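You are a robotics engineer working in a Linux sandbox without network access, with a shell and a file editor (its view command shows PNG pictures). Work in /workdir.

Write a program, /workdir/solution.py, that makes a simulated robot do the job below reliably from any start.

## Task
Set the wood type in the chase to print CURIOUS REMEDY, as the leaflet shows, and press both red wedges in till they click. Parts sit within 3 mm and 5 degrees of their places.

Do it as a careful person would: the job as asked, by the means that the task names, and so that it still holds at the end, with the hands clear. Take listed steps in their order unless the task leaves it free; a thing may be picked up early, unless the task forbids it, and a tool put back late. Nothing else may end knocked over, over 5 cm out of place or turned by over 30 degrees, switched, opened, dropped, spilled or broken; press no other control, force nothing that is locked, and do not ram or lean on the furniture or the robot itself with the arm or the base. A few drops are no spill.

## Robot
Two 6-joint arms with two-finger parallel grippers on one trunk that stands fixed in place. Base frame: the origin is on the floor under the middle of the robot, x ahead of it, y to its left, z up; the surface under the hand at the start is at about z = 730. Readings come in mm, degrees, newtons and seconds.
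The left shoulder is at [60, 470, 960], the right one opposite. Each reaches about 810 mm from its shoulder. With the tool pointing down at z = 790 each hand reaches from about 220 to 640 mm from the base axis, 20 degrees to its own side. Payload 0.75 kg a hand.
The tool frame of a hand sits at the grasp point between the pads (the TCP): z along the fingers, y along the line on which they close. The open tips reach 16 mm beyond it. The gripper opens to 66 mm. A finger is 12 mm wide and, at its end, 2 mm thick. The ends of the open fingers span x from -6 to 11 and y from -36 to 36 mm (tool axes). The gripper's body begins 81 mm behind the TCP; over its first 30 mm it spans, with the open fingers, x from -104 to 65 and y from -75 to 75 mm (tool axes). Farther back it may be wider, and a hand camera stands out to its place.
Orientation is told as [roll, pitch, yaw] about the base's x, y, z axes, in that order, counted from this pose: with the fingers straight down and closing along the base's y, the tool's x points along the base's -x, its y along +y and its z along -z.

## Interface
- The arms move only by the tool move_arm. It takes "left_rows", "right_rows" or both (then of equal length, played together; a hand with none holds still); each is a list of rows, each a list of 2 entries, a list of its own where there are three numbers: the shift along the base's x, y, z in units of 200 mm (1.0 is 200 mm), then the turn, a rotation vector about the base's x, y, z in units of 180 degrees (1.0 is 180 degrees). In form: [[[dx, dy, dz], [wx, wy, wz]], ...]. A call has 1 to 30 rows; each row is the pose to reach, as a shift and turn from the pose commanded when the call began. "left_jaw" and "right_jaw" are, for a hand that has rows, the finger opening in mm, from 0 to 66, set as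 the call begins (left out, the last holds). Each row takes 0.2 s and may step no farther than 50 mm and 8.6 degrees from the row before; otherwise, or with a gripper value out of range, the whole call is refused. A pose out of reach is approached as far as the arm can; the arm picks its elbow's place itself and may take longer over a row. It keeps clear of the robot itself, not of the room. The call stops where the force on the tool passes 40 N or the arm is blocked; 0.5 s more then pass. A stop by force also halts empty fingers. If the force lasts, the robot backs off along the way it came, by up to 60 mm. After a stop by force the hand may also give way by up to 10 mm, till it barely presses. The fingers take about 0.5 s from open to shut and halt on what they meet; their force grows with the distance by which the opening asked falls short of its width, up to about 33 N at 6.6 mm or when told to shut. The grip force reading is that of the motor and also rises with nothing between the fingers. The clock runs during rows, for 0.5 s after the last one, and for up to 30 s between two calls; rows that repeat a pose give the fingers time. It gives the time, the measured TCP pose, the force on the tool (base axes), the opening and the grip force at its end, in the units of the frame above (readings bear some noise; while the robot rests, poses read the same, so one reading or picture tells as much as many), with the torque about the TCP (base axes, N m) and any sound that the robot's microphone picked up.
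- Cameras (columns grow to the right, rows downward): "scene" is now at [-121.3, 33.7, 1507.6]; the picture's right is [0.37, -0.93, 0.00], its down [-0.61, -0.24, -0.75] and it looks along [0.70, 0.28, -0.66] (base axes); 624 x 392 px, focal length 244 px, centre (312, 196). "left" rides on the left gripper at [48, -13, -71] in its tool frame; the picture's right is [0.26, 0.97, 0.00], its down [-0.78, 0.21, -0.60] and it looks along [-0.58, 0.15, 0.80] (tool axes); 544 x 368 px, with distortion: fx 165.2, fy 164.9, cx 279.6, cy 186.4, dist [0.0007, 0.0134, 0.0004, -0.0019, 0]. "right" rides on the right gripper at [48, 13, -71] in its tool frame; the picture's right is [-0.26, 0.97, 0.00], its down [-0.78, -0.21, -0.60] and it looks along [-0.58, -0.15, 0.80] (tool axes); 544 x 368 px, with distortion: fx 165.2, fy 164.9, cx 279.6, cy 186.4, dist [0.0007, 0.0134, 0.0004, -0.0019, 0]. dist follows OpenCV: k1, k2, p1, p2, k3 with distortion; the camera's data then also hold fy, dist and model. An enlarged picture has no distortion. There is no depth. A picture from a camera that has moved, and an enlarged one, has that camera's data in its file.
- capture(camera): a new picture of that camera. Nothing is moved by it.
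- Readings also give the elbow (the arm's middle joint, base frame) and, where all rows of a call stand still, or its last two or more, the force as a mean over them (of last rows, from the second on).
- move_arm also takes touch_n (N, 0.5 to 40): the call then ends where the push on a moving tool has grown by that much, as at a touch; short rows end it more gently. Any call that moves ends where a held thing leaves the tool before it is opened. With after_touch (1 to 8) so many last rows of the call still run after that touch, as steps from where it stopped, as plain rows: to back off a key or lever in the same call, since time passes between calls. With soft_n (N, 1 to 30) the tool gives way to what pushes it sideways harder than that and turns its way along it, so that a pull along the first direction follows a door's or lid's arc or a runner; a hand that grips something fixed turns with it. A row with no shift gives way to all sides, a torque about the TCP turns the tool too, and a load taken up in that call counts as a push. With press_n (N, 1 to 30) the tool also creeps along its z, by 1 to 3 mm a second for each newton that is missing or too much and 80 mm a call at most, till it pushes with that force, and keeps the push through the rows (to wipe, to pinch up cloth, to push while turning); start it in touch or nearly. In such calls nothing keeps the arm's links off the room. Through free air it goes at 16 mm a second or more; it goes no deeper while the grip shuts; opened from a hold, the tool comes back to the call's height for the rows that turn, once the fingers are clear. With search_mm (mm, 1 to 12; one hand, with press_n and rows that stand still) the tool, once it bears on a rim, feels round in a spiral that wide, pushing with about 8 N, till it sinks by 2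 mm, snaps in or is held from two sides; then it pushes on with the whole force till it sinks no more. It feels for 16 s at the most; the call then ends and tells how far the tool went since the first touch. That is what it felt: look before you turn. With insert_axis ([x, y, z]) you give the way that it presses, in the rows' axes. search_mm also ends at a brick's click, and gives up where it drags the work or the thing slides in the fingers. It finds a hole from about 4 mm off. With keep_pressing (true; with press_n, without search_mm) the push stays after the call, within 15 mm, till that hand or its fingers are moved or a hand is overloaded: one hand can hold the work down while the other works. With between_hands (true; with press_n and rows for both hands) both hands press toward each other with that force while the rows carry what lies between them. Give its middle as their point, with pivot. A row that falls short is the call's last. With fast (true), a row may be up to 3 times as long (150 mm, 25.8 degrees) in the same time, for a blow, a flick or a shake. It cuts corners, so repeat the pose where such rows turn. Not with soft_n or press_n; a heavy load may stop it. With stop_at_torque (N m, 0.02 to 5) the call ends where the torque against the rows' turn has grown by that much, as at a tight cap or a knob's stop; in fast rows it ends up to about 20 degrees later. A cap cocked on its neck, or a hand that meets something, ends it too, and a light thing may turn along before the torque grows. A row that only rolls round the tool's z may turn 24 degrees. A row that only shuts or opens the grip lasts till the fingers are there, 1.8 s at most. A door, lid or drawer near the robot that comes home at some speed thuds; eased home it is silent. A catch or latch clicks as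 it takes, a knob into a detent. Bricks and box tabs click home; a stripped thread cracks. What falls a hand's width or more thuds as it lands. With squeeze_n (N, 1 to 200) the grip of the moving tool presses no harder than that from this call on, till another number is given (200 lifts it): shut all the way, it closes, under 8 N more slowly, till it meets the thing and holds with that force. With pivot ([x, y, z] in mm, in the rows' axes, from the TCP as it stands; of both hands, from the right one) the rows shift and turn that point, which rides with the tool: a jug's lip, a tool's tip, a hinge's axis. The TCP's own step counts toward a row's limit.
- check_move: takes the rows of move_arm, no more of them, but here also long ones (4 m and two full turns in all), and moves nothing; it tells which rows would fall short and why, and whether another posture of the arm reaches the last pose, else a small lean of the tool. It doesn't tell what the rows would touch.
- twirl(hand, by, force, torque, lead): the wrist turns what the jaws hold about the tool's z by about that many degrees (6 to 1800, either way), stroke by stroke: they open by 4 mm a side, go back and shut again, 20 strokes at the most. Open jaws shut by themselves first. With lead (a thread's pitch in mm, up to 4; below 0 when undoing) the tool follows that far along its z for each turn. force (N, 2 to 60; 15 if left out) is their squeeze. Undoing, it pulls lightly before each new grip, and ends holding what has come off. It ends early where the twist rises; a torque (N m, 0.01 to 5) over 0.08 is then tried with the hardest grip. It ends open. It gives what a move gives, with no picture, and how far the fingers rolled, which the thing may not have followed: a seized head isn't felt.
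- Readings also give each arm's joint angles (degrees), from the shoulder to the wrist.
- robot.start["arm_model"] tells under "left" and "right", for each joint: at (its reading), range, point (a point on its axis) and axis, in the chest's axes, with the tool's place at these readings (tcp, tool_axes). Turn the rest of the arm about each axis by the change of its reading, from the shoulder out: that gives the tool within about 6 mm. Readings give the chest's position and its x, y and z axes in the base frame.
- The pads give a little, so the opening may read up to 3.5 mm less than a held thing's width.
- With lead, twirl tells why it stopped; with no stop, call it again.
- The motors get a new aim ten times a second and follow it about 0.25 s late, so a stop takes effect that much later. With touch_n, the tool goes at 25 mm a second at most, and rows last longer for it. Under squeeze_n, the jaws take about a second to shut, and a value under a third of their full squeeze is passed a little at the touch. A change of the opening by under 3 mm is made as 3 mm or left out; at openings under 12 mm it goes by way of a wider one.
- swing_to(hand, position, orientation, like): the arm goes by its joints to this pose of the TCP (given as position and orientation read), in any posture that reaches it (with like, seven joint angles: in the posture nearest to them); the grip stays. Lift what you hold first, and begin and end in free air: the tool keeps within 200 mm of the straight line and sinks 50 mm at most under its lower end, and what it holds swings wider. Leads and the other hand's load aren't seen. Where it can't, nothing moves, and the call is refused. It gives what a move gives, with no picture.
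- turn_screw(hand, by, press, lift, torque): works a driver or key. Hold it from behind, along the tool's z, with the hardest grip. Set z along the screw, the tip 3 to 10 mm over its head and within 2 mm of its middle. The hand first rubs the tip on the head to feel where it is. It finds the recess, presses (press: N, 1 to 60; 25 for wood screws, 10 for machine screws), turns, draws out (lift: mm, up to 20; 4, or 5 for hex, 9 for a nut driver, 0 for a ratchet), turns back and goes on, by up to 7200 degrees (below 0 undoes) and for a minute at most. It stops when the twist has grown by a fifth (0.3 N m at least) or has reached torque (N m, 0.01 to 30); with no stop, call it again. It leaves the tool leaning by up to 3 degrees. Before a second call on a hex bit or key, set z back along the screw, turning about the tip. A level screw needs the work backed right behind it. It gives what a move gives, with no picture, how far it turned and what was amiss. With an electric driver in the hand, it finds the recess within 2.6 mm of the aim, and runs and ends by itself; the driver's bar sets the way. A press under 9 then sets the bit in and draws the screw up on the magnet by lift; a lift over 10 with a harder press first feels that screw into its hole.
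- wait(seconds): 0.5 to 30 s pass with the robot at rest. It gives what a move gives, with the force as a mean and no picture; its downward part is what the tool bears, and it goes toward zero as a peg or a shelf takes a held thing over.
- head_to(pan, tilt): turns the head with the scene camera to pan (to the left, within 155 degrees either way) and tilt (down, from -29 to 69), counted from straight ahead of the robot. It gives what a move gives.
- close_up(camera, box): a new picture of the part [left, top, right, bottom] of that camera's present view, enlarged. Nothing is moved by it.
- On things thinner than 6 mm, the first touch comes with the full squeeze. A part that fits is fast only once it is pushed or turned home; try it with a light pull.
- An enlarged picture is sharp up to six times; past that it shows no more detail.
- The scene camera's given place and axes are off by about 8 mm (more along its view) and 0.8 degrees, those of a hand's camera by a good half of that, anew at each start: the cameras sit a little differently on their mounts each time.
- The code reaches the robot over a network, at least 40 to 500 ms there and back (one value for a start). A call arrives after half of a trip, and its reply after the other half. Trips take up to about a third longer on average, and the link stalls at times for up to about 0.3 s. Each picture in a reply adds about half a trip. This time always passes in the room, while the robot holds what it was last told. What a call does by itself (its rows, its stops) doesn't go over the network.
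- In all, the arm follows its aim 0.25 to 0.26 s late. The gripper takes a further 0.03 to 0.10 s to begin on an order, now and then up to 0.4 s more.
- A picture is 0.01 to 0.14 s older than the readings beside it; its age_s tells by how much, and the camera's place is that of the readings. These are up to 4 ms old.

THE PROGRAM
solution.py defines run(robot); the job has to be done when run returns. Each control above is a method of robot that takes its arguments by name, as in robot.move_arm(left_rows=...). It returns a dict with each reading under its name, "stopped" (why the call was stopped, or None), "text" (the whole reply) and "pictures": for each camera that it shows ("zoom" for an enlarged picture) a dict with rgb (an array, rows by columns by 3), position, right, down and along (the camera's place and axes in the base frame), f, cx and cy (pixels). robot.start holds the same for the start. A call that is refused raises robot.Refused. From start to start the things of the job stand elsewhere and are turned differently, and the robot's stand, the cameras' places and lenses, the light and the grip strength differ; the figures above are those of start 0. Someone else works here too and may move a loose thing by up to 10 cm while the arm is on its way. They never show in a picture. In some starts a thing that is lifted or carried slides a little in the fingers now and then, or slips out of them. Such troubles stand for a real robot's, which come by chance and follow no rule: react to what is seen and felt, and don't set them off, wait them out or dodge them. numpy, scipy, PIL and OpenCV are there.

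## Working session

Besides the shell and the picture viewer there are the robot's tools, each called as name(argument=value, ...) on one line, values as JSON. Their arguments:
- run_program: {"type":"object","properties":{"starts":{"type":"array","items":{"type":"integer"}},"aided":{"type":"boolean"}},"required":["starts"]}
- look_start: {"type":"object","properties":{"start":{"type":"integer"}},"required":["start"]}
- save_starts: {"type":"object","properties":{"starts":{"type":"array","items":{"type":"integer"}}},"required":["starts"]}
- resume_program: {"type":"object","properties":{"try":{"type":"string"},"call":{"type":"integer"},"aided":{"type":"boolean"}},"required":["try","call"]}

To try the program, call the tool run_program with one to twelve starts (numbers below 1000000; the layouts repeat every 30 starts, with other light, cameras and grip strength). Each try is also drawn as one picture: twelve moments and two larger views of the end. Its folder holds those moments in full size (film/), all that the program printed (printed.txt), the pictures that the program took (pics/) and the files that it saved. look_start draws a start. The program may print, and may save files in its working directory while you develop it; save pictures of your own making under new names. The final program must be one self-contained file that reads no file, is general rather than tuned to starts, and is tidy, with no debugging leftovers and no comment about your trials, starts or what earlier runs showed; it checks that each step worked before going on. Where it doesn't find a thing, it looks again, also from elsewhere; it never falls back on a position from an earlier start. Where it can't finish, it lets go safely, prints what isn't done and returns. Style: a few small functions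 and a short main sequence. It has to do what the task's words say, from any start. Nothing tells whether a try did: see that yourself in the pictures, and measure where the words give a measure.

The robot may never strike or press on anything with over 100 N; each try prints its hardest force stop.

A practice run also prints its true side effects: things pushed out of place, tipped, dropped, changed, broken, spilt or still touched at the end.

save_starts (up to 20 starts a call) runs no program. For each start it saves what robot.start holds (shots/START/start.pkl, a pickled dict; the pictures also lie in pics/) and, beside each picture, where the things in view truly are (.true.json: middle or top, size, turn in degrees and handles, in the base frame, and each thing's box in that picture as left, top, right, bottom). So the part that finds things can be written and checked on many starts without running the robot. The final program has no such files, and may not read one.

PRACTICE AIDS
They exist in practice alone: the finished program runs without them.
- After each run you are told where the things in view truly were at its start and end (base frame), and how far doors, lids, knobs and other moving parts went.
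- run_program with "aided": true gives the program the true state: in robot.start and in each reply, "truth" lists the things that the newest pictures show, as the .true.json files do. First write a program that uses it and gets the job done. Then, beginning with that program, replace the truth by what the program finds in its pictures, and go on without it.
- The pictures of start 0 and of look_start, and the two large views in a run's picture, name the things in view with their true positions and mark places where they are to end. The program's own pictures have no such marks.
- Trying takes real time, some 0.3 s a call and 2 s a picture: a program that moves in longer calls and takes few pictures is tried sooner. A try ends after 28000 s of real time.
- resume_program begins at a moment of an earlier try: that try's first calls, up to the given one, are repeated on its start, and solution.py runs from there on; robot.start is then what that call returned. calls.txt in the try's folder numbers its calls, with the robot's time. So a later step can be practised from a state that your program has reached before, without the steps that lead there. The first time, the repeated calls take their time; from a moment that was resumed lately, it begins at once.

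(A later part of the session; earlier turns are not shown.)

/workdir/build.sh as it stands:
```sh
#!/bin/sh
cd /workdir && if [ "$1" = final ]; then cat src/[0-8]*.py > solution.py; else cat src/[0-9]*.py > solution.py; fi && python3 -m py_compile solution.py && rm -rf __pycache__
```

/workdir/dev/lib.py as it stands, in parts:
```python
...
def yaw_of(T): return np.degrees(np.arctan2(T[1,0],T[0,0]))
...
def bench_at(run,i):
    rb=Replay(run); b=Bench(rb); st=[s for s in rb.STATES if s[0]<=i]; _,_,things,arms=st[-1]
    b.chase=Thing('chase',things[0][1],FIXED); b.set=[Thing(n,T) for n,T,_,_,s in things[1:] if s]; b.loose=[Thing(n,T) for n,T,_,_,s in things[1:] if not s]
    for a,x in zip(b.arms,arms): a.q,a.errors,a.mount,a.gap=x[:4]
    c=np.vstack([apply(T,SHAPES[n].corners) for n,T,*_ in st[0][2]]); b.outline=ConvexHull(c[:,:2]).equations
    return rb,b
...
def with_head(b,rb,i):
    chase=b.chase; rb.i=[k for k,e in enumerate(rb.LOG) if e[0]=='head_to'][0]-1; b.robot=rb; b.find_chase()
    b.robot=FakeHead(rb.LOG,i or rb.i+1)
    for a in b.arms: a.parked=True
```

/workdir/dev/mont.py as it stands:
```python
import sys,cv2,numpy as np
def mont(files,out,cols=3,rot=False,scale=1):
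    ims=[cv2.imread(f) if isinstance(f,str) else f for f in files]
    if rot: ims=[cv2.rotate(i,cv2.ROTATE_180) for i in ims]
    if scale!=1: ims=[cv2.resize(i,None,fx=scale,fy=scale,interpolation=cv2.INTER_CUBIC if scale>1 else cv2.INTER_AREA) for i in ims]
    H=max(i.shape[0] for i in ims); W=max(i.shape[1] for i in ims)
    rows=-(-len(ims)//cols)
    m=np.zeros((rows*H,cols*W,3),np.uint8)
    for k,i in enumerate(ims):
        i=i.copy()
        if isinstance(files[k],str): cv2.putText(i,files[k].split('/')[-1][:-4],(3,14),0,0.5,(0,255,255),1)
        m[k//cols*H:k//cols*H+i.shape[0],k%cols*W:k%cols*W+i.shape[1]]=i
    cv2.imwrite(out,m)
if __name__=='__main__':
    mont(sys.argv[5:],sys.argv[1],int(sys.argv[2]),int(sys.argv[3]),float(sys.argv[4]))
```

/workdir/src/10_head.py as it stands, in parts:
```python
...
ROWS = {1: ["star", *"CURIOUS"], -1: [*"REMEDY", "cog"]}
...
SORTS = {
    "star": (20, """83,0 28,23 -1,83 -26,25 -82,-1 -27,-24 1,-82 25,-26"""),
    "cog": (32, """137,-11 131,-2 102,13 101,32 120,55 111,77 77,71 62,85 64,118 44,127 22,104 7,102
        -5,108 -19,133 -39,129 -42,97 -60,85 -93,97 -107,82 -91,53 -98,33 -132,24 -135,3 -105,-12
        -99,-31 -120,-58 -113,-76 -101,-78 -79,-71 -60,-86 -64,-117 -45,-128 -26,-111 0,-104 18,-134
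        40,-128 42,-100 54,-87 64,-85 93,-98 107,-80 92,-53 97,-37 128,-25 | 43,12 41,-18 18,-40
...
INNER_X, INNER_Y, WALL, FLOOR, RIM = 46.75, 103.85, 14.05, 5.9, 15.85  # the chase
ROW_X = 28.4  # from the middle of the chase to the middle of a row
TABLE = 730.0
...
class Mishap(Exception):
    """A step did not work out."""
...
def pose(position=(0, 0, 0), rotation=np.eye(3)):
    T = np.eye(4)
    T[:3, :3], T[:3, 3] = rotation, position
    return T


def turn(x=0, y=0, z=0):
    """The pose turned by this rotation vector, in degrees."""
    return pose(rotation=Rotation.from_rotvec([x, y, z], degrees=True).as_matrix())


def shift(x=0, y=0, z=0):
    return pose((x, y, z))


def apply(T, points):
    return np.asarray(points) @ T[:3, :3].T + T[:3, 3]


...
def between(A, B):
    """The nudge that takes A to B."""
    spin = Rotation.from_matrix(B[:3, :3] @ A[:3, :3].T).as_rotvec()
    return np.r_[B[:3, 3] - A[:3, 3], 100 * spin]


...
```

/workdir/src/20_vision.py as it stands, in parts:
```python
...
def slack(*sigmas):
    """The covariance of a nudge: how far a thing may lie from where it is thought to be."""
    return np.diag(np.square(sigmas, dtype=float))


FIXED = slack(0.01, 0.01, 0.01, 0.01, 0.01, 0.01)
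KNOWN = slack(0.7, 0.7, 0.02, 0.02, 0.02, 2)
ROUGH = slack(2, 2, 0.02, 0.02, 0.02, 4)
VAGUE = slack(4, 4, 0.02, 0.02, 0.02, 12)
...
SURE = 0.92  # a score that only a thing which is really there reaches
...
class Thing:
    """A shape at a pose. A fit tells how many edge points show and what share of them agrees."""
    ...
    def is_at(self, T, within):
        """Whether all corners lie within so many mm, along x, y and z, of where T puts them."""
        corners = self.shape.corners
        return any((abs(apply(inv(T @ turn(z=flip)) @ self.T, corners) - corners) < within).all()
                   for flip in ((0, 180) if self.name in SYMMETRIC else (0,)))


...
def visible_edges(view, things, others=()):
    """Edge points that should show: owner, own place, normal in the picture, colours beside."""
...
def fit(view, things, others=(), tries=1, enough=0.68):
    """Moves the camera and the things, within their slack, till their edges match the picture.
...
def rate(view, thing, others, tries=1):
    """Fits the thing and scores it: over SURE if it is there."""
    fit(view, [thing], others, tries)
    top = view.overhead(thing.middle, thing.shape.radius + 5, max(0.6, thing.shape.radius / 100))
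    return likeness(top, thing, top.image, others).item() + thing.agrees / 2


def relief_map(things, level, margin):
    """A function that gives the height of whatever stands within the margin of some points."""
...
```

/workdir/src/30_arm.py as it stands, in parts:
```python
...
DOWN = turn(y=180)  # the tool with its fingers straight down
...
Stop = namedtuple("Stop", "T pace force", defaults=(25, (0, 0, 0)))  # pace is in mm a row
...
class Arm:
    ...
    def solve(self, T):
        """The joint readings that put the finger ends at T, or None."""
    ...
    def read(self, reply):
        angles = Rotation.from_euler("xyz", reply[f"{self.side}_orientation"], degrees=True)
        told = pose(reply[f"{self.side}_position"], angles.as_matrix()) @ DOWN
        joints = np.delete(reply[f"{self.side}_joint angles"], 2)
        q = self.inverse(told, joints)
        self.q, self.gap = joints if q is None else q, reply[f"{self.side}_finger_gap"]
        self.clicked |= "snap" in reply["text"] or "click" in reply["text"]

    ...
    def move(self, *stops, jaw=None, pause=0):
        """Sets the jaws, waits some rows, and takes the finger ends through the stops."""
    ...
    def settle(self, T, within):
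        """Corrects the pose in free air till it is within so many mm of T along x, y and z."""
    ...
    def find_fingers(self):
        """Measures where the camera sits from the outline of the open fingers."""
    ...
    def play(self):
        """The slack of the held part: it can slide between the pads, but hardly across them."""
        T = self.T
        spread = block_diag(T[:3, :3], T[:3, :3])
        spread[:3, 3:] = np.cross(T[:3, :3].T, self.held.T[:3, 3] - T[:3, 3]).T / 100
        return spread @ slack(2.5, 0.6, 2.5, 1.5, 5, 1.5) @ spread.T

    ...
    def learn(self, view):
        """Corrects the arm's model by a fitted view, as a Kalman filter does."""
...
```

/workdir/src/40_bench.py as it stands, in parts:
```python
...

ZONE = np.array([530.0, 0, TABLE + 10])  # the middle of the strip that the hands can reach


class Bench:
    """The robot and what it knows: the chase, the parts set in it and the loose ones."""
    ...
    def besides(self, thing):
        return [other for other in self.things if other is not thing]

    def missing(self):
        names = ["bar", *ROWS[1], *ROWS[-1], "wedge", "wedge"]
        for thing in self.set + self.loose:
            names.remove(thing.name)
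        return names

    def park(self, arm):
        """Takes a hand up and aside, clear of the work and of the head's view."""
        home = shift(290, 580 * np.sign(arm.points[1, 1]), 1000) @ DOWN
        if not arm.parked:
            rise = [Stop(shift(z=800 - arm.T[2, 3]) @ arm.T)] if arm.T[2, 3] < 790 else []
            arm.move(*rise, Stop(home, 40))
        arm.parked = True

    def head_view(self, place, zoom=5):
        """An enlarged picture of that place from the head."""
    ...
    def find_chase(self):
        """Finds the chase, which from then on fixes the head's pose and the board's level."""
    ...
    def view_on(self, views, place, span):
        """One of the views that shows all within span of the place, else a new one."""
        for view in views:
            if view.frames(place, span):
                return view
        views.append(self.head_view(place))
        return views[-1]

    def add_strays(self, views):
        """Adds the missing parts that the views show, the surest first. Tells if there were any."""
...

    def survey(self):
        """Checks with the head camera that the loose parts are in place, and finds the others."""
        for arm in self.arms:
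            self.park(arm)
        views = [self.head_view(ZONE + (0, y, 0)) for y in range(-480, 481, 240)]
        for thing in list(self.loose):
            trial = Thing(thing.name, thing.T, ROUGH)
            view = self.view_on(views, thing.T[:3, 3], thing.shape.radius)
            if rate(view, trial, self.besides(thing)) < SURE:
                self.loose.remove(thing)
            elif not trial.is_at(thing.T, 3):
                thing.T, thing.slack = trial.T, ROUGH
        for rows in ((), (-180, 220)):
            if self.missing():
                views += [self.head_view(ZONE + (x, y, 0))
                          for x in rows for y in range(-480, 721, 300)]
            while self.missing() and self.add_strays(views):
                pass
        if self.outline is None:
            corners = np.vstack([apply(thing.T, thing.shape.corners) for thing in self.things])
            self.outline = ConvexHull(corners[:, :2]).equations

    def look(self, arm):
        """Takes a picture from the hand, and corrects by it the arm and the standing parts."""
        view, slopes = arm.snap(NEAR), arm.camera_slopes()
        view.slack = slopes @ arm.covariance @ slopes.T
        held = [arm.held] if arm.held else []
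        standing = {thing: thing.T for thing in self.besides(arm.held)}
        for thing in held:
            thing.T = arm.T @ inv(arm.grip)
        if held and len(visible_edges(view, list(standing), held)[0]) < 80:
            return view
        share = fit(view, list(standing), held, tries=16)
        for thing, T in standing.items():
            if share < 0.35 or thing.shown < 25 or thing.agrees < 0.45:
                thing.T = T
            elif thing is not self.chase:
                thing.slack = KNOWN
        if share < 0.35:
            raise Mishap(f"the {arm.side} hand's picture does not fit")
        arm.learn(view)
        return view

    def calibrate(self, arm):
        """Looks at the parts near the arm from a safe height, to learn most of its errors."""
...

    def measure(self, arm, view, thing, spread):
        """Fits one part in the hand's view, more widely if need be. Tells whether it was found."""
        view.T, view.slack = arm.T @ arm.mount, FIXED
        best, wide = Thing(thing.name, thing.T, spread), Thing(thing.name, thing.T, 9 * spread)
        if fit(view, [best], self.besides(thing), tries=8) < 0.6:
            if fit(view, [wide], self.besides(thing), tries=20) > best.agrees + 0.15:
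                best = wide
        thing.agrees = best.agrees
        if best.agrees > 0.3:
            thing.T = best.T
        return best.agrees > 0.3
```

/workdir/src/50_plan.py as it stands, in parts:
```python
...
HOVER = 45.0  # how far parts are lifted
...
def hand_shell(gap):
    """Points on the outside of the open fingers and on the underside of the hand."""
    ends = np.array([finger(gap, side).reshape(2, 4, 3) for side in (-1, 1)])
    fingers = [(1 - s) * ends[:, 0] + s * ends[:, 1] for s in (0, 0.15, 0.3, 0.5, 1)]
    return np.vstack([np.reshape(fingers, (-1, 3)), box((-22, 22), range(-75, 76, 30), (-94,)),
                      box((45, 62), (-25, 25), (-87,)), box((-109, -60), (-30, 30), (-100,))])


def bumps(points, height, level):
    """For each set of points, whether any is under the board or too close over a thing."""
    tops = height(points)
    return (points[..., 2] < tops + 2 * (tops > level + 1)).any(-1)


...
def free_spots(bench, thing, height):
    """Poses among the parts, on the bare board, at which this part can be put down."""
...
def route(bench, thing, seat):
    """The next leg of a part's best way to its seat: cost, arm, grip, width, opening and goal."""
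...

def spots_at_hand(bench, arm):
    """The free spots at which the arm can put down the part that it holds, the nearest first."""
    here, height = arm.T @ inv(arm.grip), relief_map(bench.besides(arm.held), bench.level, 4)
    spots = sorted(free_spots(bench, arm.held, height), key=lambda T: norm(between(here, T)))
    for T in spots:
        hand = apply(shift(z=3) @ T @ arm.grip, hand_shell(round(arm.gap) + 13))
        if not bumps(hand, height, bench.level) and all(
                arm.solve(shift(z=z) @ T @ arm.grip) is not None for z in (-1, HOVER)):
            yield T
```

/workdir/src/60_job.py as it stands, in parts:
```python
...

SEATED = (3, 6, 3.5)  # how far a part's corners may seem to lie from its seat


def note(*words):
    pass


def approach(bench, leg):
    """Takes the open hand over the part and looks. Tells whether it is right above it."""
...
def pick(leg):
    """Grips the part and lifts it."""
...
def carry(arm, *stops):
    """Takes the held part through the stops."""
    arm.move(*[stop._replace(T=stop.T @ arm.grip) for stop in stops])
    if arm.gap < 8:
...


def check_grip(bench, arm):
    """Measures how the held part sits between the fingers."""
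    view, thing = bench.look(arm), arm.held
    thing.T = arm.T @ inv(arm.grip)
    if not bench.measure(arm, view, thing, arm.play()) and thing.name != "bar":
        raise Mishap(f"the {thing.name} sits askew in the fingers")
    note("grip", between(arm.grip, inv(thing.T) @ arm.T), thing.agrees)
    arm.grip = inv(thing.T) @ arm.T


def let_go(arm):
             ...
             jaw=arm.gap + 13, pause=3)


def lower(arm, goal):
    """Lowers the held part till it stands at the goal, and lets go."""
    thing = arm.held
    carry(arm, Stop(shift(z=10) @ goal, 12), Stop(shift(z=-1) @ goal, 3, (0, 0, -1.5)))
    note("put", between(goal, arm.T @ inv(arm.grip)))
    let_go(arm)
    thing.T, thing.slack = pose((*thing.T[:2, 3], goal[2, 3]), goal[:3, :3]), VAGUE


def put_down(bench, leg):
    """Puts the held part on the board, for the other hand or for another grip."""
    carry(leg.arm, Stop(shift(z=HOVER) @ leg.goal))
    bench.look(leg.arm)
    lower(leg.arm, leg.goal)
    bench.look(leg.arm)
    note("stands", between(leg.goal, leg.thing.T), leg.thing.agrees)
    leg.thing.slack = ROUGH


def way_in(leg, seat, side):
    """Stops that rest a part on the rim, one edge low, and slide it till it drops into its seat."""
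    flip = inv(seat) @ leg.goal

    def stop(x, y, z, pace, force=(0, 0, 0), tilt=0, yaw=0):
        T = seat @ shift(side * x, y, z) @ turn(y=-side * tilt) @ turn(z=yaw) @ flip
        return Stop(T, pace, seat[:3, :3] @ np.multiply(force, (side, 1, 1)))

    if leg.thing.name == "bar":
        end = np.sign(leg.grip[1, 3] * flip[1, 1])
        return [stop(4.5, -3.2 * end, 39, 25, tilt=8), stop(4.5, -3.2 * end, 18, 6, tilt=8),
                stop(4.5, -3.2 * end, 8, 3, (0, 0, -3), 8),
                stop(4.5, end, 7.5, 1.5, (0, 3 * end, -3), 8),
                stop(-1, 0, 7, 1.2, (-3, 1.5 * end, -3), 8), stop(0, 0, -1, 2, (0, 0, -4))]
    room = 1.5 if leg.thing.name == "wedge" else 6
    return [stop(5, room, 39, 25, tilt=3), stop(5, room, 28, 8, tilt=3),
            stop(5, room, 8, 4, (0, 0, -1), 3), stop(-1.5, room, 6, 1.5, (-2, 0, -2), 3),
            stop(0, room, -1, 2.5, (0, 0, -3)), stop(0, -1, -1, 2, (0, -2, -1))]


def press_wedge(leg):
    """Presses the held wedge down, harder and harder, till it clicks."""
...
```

```bash
cd /workdir && python3 - <<'EOF'
p='src/40_bench.py'; s=open(p).read()
old=s[s.index('    def survey(self):'):s.index('    def look(self, arm):')]
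new='''    def gone(self, things, views):
        """Those of the things that the head does not see where they are thought to be."""
        for thing in list(things):
            trial = Thing(thing.name, thing.T, ROUGH)
            view = self.view_on(views, thing.T[:3, 3], thing.shape.radius)
            if rate(view, trial, self.besides(thing), 3) < SURE or not trial.is_at(thing.T, SEATED):
                yield thing

    def survey(self):
        """Checks with the head camera that the loose parts are in place, and finds the others."""
        for arm in self.arms:
            self.park(arm)
        views = [self.head_view(ZONE + (0, y, 0)) for y in range(-480, 481, 240)]
        for thing in self.gone(self.loose, views):
            self.loose.remove(thing)
        for rows in ((), (-180, 220)):
            if self.missing():
                views += [self.head_view(ZONE + (x, y, 0))
                          for x in rows for y in range(-480, 721, 300)]
            while self.missing() and self.add_strays(views):
                pass
        if self.outline is None:
            corners = np.vstack([apply(thing.T, thing.shape.corners) for thing in self.things])
            self.outline = ConvexHull(corners[:, :2]).equations

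    def search(self, name):
        """Looks over the board with the hands' cameras for a part that the head does not find."""
        for arm in self.arms:
            for y in (-50, 150, 350, 500):
                if name in self.missing():
                    with suppress(Mishap):
                        place = ZONE + (-30, y * np.sign(arm.points[1, 1]), 130)
                        arm.move(Stop(pose(place) @ turn(y=-25) @ DOWN, 35))
                        self.add_strays([self.look(arm)])
            self.park(arm)

'''
s=s.replace(old,new)
s=s.replace('''        if held and len(visible_edges(view, list(standing), held)[0]) < 80:
            return view
        share = fit(view, list(standing), held, tries=16)
''','''        if held and len(visible_edges(view, list(standing), held)[0]) < 80:
            view.slack = FIXED
            return view
        share = fit(view, list(standing), held, tries=16)
''')
s=s.replace('''        arm.learn(view)
        return view
''','''        arm.learn(view)
        view.T, view.slack = arm.T @ arm.mount, FIXED
        return view
''')
s=s.replace('''    def measure(self, arm, view, thing, spread):
        """Fits one part in the hand's view, more widely if need be. Tells whether it was found."""
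        view.T, view.slack = arm.T @ arm.mount, FIXED
''','''    def measure(self, view, thing, spread):
        """Fits one part in a hand's view, more widely if need be. Tells whether it was found."""
''')
s=s.replace('''ZONE = np.array([530.0, 0, TABLE + 10])  # the middle of the strip that the hands can reach
''','''ZONE = np.array([530.0, 0, TABLE + 10])  # the middle of the strip that the hands can reach
SEATED = (3, 6, 3.5)  # how far a part's corners may seem to lie from their places
''')
open(p,'w').write(s)

p='src/60_job.py'; s=open(p).read()
s=s.replace('''SEATED = (3, 6, 3.5)  # how far a part's corners may seem to lie from its seat


''','''
''')
s=s.replace('bench.measure(arm, view, thing, arm.play())','bench.measure(view, thing, arm.play())')
old=s[s.index('def lower(arm, goal):'):]
new='''def lower(arm, goal):
    """Lowers the held part till it stands at the goal, and lets go."""
    thing = arm.held
    carry(arm, Stop(shift(z=10) @ goal, 12), Stop(shift(z=-1) @ goal, 3, (0, 0, -1.5)))
    note("put", between(goal, arm.T @ inv(arm.grip)))
    if between(goal, arm.T @ inv(arm.grip))[2] > 8:
        carry(arm, Stop(shift(z=HOVER) @ goal))
        raise Mishap(f"something lies where the {thing.name} was to be put")
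    let_go(arm)
    thing.T, thing.slack = pose((*thing.T[:2, 3], goal[2, 3]), goal[:3, :3]), VAGUE


def put_down(bench, leg):
    """Puts the held part on the board, for the other hand or for another grip."""
    carry(leg.arm, Stop(shift(z=HOVER) @ leg.goal))
    bench.look(leg.arm)
    lower(leg.arm, leg.goal)
    bench.look(leg.arm)
    note("stands", between(leg.goal, leg.thing.T), leg.thing.agrees)
    leg.thing.slack = ROUGH


def way_in(leg, seat, side):
    """Stops that rest a part on the rim, one edge low, and slide it till it drops into its seat."""
    flip = inv(seat) @ leg.goal

    def stop(x, y, z, pace, force=(0, 0, 0), tilt=(0, 0)):
        T = seat @ shift(side * x, y, z) @ turn(tilt[0], -side * tilt[1]) @ flip
        return Stop(T, pace, seat[:3, :3] @ np.multiply(force, (side, 1, 1)))

    if leg.thing.name == "bar":
        end = np.sign(leg.grip[1, 3] * flip[1, 1])
        tilt = 1.3 * end, 11
        return [stop(4.5, -3.2 * end, 39, 25, tilt=tilt), stop(4.5, -3.2 * end, 21, 6, tilt=tilt),
                stop(4.5, -3.2 * end, 7, 3, (0, 0, -4), tilt),
                stop(4.5, end, 6.5, 1.5, (0, 4 * end, -4), tilt),
                stop(-1, 0, 6, 1.2, (-4, 1.5 * end, -4), tilt), stop(0, 0, -1, 2, (0, 0, -4))]
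    room, tilt = 1.5 if leg.thing.name == "wedge" else 6, (0, 3)
    return [stop(5, room, 39, 25, tilt=tilt), stop(5, room, 28, 8, tilt=tilt),
            stop(5, room, 8, 4, (0, 0, -1), tilt), stop(-1.5, room, 6, 1.5, (-2, 0, -2), tilt),
            stop(0, room, -1, 2.5, (0, 0, -3)), stop(0, -1, -1, 2, (0, -2, -1))]


def press_wedge(leg):
    """Presses the held wedge down, harder and harder, till it clicks."""
    for force in (10, 16, 23, 30):
        if not leg.arm.clicked:
            carry(leg.arm, Stop(leg.goal, 3, (0, 0, -force)))
            note("press", force, between(leg.goal, leg.arm.T @ inv(leg.arm.grip)), leg.arm.clicked)
    return leg.arm.clicked


def insert(bench, leg, seat, side):
    """Sets the held part in the chase, and lets go once it is down."""
    arm, thing = leg.arm, leg.thing
    hover, near, *inward = way_in(leg, seat, side)
    for _ in range(4):
        carry(arm, hover)
        check_grip(bench, arm)
        carry(arm, near)
        if thing.name in ("bar", "wedge"):
            arm.settle(near.T @ arm.grip, (2, 1, 3))
        note("near", between(leg.goal, arm.T @ inv(arm.grip)))
        carry(arm, *inward[:-1])
        note("sunk", between(leg.goal, arm.T @ inv(arm.grip)))
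        carry(arm, inward[-1])
        note("home", between(leg.goal, arm.T @ inv(arm.grip)))
        above = between(leg.goal, arm.T @ inv(arm.grip))[2]
        if (above < 6 and press_wedge(leg)) if thing.name == "wedge" else above < 3:
            return let_go(arm)
        arm.move(Stop(shift(z=25) @ arm.T, 6))
    raise Mishap(f"the {thing.name} does not go down into the chase")


def check_seat(bench, leg):
    """Looks whether the part sits where it was set: with the hand, and in doubt with the head."""
    thing = leg.thing
    thing.T, thing.slack = leg.goal, KNOWN
    seen = bench.measure(bench.look(leg.arm), thing, slack(1.5, 2, 2, 3, 3, 3))
    note("left", between(leg.goal, thing.T), thing.agrees, seen)
    sure = seen and thing.is_at(leg.goal, SEATED) and thing.name != "bar"
    thing.T = leg.goal
    if not sure:
        bench.survey()
        note("missing", bench.missing(), thing in bench.loose)


def free_hands(bench):
    """Puts down any part that is still held, on a free spot nearby, and parks the hands."""
    for arm in bench.arms:
        for spot in itertools.islice(spots_at_hand(bench, arm), 0, 80, 10):
            with suppress(Mishap):
                carry(arm, Stop(shift(z=HOVER) @ spot))
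                lower(arm, spot)
        arm.held = None
        bench.park(arm)


def seats():
    """Each part in the leaflet's order, with its seat in the chase and the side of its row."""
    yield "bar", shift(z=FLOOR), 1
    for side, names in ROWS.items():
        edge = -INNER_Y
        for name in names:
            width = SORTS[name][0]
            yield name, shift(side * ROW_X, edge + width / 2, FLOOR), side
            edge += width
    for side in ROWS:
        yield "wedge", shift(side * ROW_X, INNER_Y - 8.5, FLOOR), side


def advance(bench, name, seat, side):
    """Takes a part of that name one leg on its way. Tells whether one is in the seat by then."""
    if name in bench.missing():
        bench.search(name)
    parts = [thing for thing in bench.loose if thing.name == name]
    for thing in parts:
        if thing.is_at(seat, SEATED) and (name != "wedge" or any(a.clicked for a in bench.arms)):
            bench.loose.remove(thing)
            bench.set.append(thing)
            return True
    legs = [leg for leg in (route(bench, thing, seat) for thing in parts) if leg]
    if not legs:
        raise Mishap(f"no {name} was found within reach")
    leg = min(legs, key=lambda leg: leg.cost)
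    note("LEG", name, leg.arm.side, leg.cost, leg.thing.T[:3, 3], "->", leg.goal[:3, 3], (leg.thing.T @ leg.grip)[:3, 2])
    if approach(bench, leg):
        pick(leg)
        if leg.last:
            insert(bench, leg, seat, side)
            check_seat(bench, leg)
        else:
            put_down(bench, leg)
    return False


def set_part(bench, name, seat, side):
    """Brings a part of that name to its seat, and starts afresh after each mishap."""
    troubles, afresh = [], False
    for arm in bench.arms:
        arm.clicked = False
    for _ in range(20):
        try:
            if afresh:
                free_hands(bench)
                bench.survey()
                note("missing", bench.missing())
            afresh = False
            if advance(bench, name, seat, side):
                return
        except (Mishap, bench.robot.Refused) as mishap:
            note("MISHAP", mishap)
            troubles, afresh = troubles + [str(mishap)], True
            if troubles.count(troubles[-1]) > 4:
                break
    raise Mishap(troubles[-1] if afresh else f"the {name} does not stay in its place")


def run(robot):
    bench = Bench(robot)
    try:
        for arm in bench.arms:
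            bench.park(arm)
            arm.find_fingers()
        bench.find_chase()
        bench.survey()
        note("missing", bench.missing())
        for arm in reversed(bench.arms):
            bench.calibrate(arm)
            note("calibrated", arm.errors)
        for name, seat, side in seats():
            set_part(bench, name, bench.chase.T @ seat, side)
        free_hands(bench)
        astray = [thing.name for thing in bench.gone(bench.set, [])]
        if astray:
            raise Mishap(f"these do not show in their places: {', '.join(astray)}")
        print("Both rows are set and both wedges have clicked.")
    except (Mishap, robot.Refused) as mishap:
        note("END", mishap)
        unset = [thing.name for thing in bench.loose] + bench.missing()
        print(f"Not finished: {mishap}. Not set: {', '.join(unset) or 'nothing'}.")
        with suppress(Mishap, robot.Refused):
            free_hands(bench)


'''
s=s.replace(old,new)
open(p,'w').write(s)

p='src/50_plan.py'; s=open(p).read()
old=s[s.index('def spots_at_hand'):]
new='''def spots_at_hand(bench, arm):
    """As long as the arm holds a part: free spots where it can put it down, the nearest first."""
    if arm.held is None:
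        return
    here, height = arm.T @ inv(arm.grip), relief_map(bench.besides(arm.held), bench.level, 4)
    for T in sorted(free_spots(bench, arm.held, height), key=lambda T: norm(between(here, T))):
        if arm.held is None or arm.gap < 8:
            return
        hand = apply(shift(z=3) @ T @ arm.grip, hand_shell(round(arm.gap) + 13))
        if not bumps(hand, height, bench.level) and all(
                arm.solve(shift(z=z) @ T @ arm.grip) is not None for z in (-1, HOVER)):
            yield T


'''
s=s.replace(old,new)
open(p,'w').write(s)
EOF
./build.sh && cat > /tmp/t10.py <<'EOF'
exec(open('/workdir/dev/lib.py').read())
# final verification by the head on finished runs
for s in (7,15,16,17,18,19)[int(sys.argv[1])::2]:
    run='runs/022_start%d'%s
    rb,b=bench_at(run,10**6); old=b.chase.T; with_head(b,rb,len(rb.LOG)-6); off=b.chase.T@inv(old)
    for t in b.set: t.T=off@t.T
    views=[]; out=[]; t0=time.time()
    for t in b.set:
        trial=Thing(t.name,t.T,ROUGH); v=b.view_on(views,t.T[:3,3],t.shape.radius)
        r=rate(v,trial,b.besides(t),3); out.append('%s %.2f%s'%(t.name,r,'' if trial.is_at(t.T,SEATED) else str(between(t.T,trial.T).round(1))))
    print(s,len(views),'%.0fs'%(time.time()-t0),*out,flush=True)
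EOF
(python3 /tmp/t10.py 0 > /tmp/o0 & python3 /tmp/t10.py 1 > /tmp/o1; wait); cat /tmp/o0 /tmp/o1
```

```text
7 1 1s bar 0.75 star 1.23 C 1.28 U 1.26 R 1.31 I 1.29 O 1.21 U 1.18 S 1.24 R 1.30 E 1.31 M 1.33 E 1.24 D 1.31 Y 1.23 cog 1.38 wedge 1.28 wedge 1.36
16 1 1s bar 0.74 star 1.24 C 1.26 U 1.23 R 1.27 I 1.25 O 1.19 U 1.15 S 1.25 R 1.30 E 1.31 M 1.30 E 1.24 D 1.29 Y 1.22 cog 1.36 wedge 1.25 wedge 1.24
18 1 1s bar 0.83 star 1.10 C 1.23 U 1.17 R 1.25 I 1.17 O 1.19 U 1.13 S 1.22 R 1.22 E 1.20 M 1.33 E 1.25 D 1.31 Y 1.23 cog 1.37 wedge 1.27 wedge 1.24
15 1 1s bar 0.79 star 1.08 C 1.28 U 1.23 R 1.26 I 1.22 O 1.19 U 1.18 S 1.22 R 1.19 E 1.24 M 1.33 E 1.14 D 1.30 Y 1.23 cog 1.36 wedge 1.08 wedge 1.31
17 1 1s bar 0.80 star 1.26 C 1.27 U 1.24 R 1.27 I 1.19 O 1.20 U 1.17 S 1.25 R 1.32 E 1.34 M 1.33 E 1.26 D 1.29 Y 1.22 cog 1.35 wedge 1.18 wedge 1.26
19 1 1s bar 0.80 star 1.23 C 1.24 U 1.20 R 1.23 I 1.24 O 1.20 U 1.14 S 1.23 R 1.30 E 1.27 M 1.32 E 1.25 D 1.32 Y 1.21 cog 1.38 wedge 1.29 wedge 1.41
```

```bash
cd /workdir && sed -i 's/bench.gone(bench.set, \[\])\]/bench.gone(bench.set[1:], [])]  # the rows hide the bar/' src/60_job.py && ./build.sh && cat > /tmp/t7.py <<'EOF'
exec(open('/workdir/dev/lib.py').read())
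todo=list(seats())
for s in (11,13):
    rb,b=bench_at('runs/021_start%d'%s,162 if s==11 else 184)
    for name,seat,side in (todo[11],todo[-1]):
        t=min([t for t in b.loose if t.name==name],key=lambda t:t.T[1,3])
        for k in range(3):
            t0=time.time(); leg=route(b,t,b.chase.T@seat)
            print(s,name,leg.arm.side,'%.1f'%leg.cost,t.T[:2,3],leg.goal[:2,3],round(yaw_of(leg.goal)),'y',leg.grip[:3,1],'z',leg.grip[:3,2],'%.0fs'%(time.time()-t0))
            if k==0:
                a=leg.arm; a.held=t; a.grip=leg.grip; a.gap=leg.width; a.q=a.solve(shift(z=45)@t.T@leg.grip); t0=time.time()
                print([T[:2,3].tolist() for T in itertools.islice(spots_at_hand(b,a),0,80,10)],'%.0fs'%(time.time()-t0)); a.held=None
            t.T=leg.goal
            if leg.last: break
EOF
python3 /tmp/t7.py
```

```text
11 M left 13.9 [613.29   2.1 ] [460.  25.] 0 y [ 0.    0.97 -0.26] z [ 0.64 -0.2  -0.74] 1s
[[600.0, 0.0], [620.0, 75.0], [580.0, -25.0], [600.0, 100.0], [520.0, 0.0], [480.0, 0.0], [620.0, 150.0], [620.0, 150.0]] 2s
11 M left 0.4 [460.  25.] [474.58 140.44] -1 y [1. 0. 0.] z [ 0.   -0.09 -1.  ] 0s
11 wedge right 8.5 [ 656.84 -128.78] [460.  25.] 45 y [0.   1.   0.09] z [ 0.64  0.07 -0.76] 1s
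[[660.0, -125.0], [640.0, -125.0], [620.0, -75.0], [580.0, -25.0], [540.0, -25.0], [540.0, -25.0], [560.0, -75.0], [520.0, 25.0]] 2s
11 wedge left 0.9 [460.  25.] [476.09 273.63] -1 y [1. 0. 0.] z [ 0.   -0.09 -1.  ] 0s
13 M left 11.4 [620.25   6.04] [480.  25.] 0 y [ 0.    0.98 -0.17] z [ 0.71 -0.12 -0.7 ] 1s
[[620.0, 0.0], [620.0, 0.0], [640.0, 50.0], [520.0, -25.0], [660.0, 100.0], [460.0, 0.0], [540.0, 0.0], [620.0, 200.0]] 3s
13 M left 0.4 [480.  25.] [481.99 143.87] -1 y [1. 0. 0.] z [ 0.   -0.09 -1.  ] 0s
13 wedge right 7.8 [ 664.81 -124.68] [480.  25.] 45 y [0.   1.   0.09] z [ 0.57  0.07 -0.82] 1s
[[660.0, -125.0], [660.0, -125.0], [600.0, -50.0], [560.0, -50.0], [580.0, -25.0], [600.0, -125.0], [500.0, -75.0], [560.0, 25.0]] 2s
13 wedge left 0.9 [480.  25.] [483.31 277.06] -1 y [1. 0. 0.] z [ 0.   -0.09 -1.  ] 0s
```

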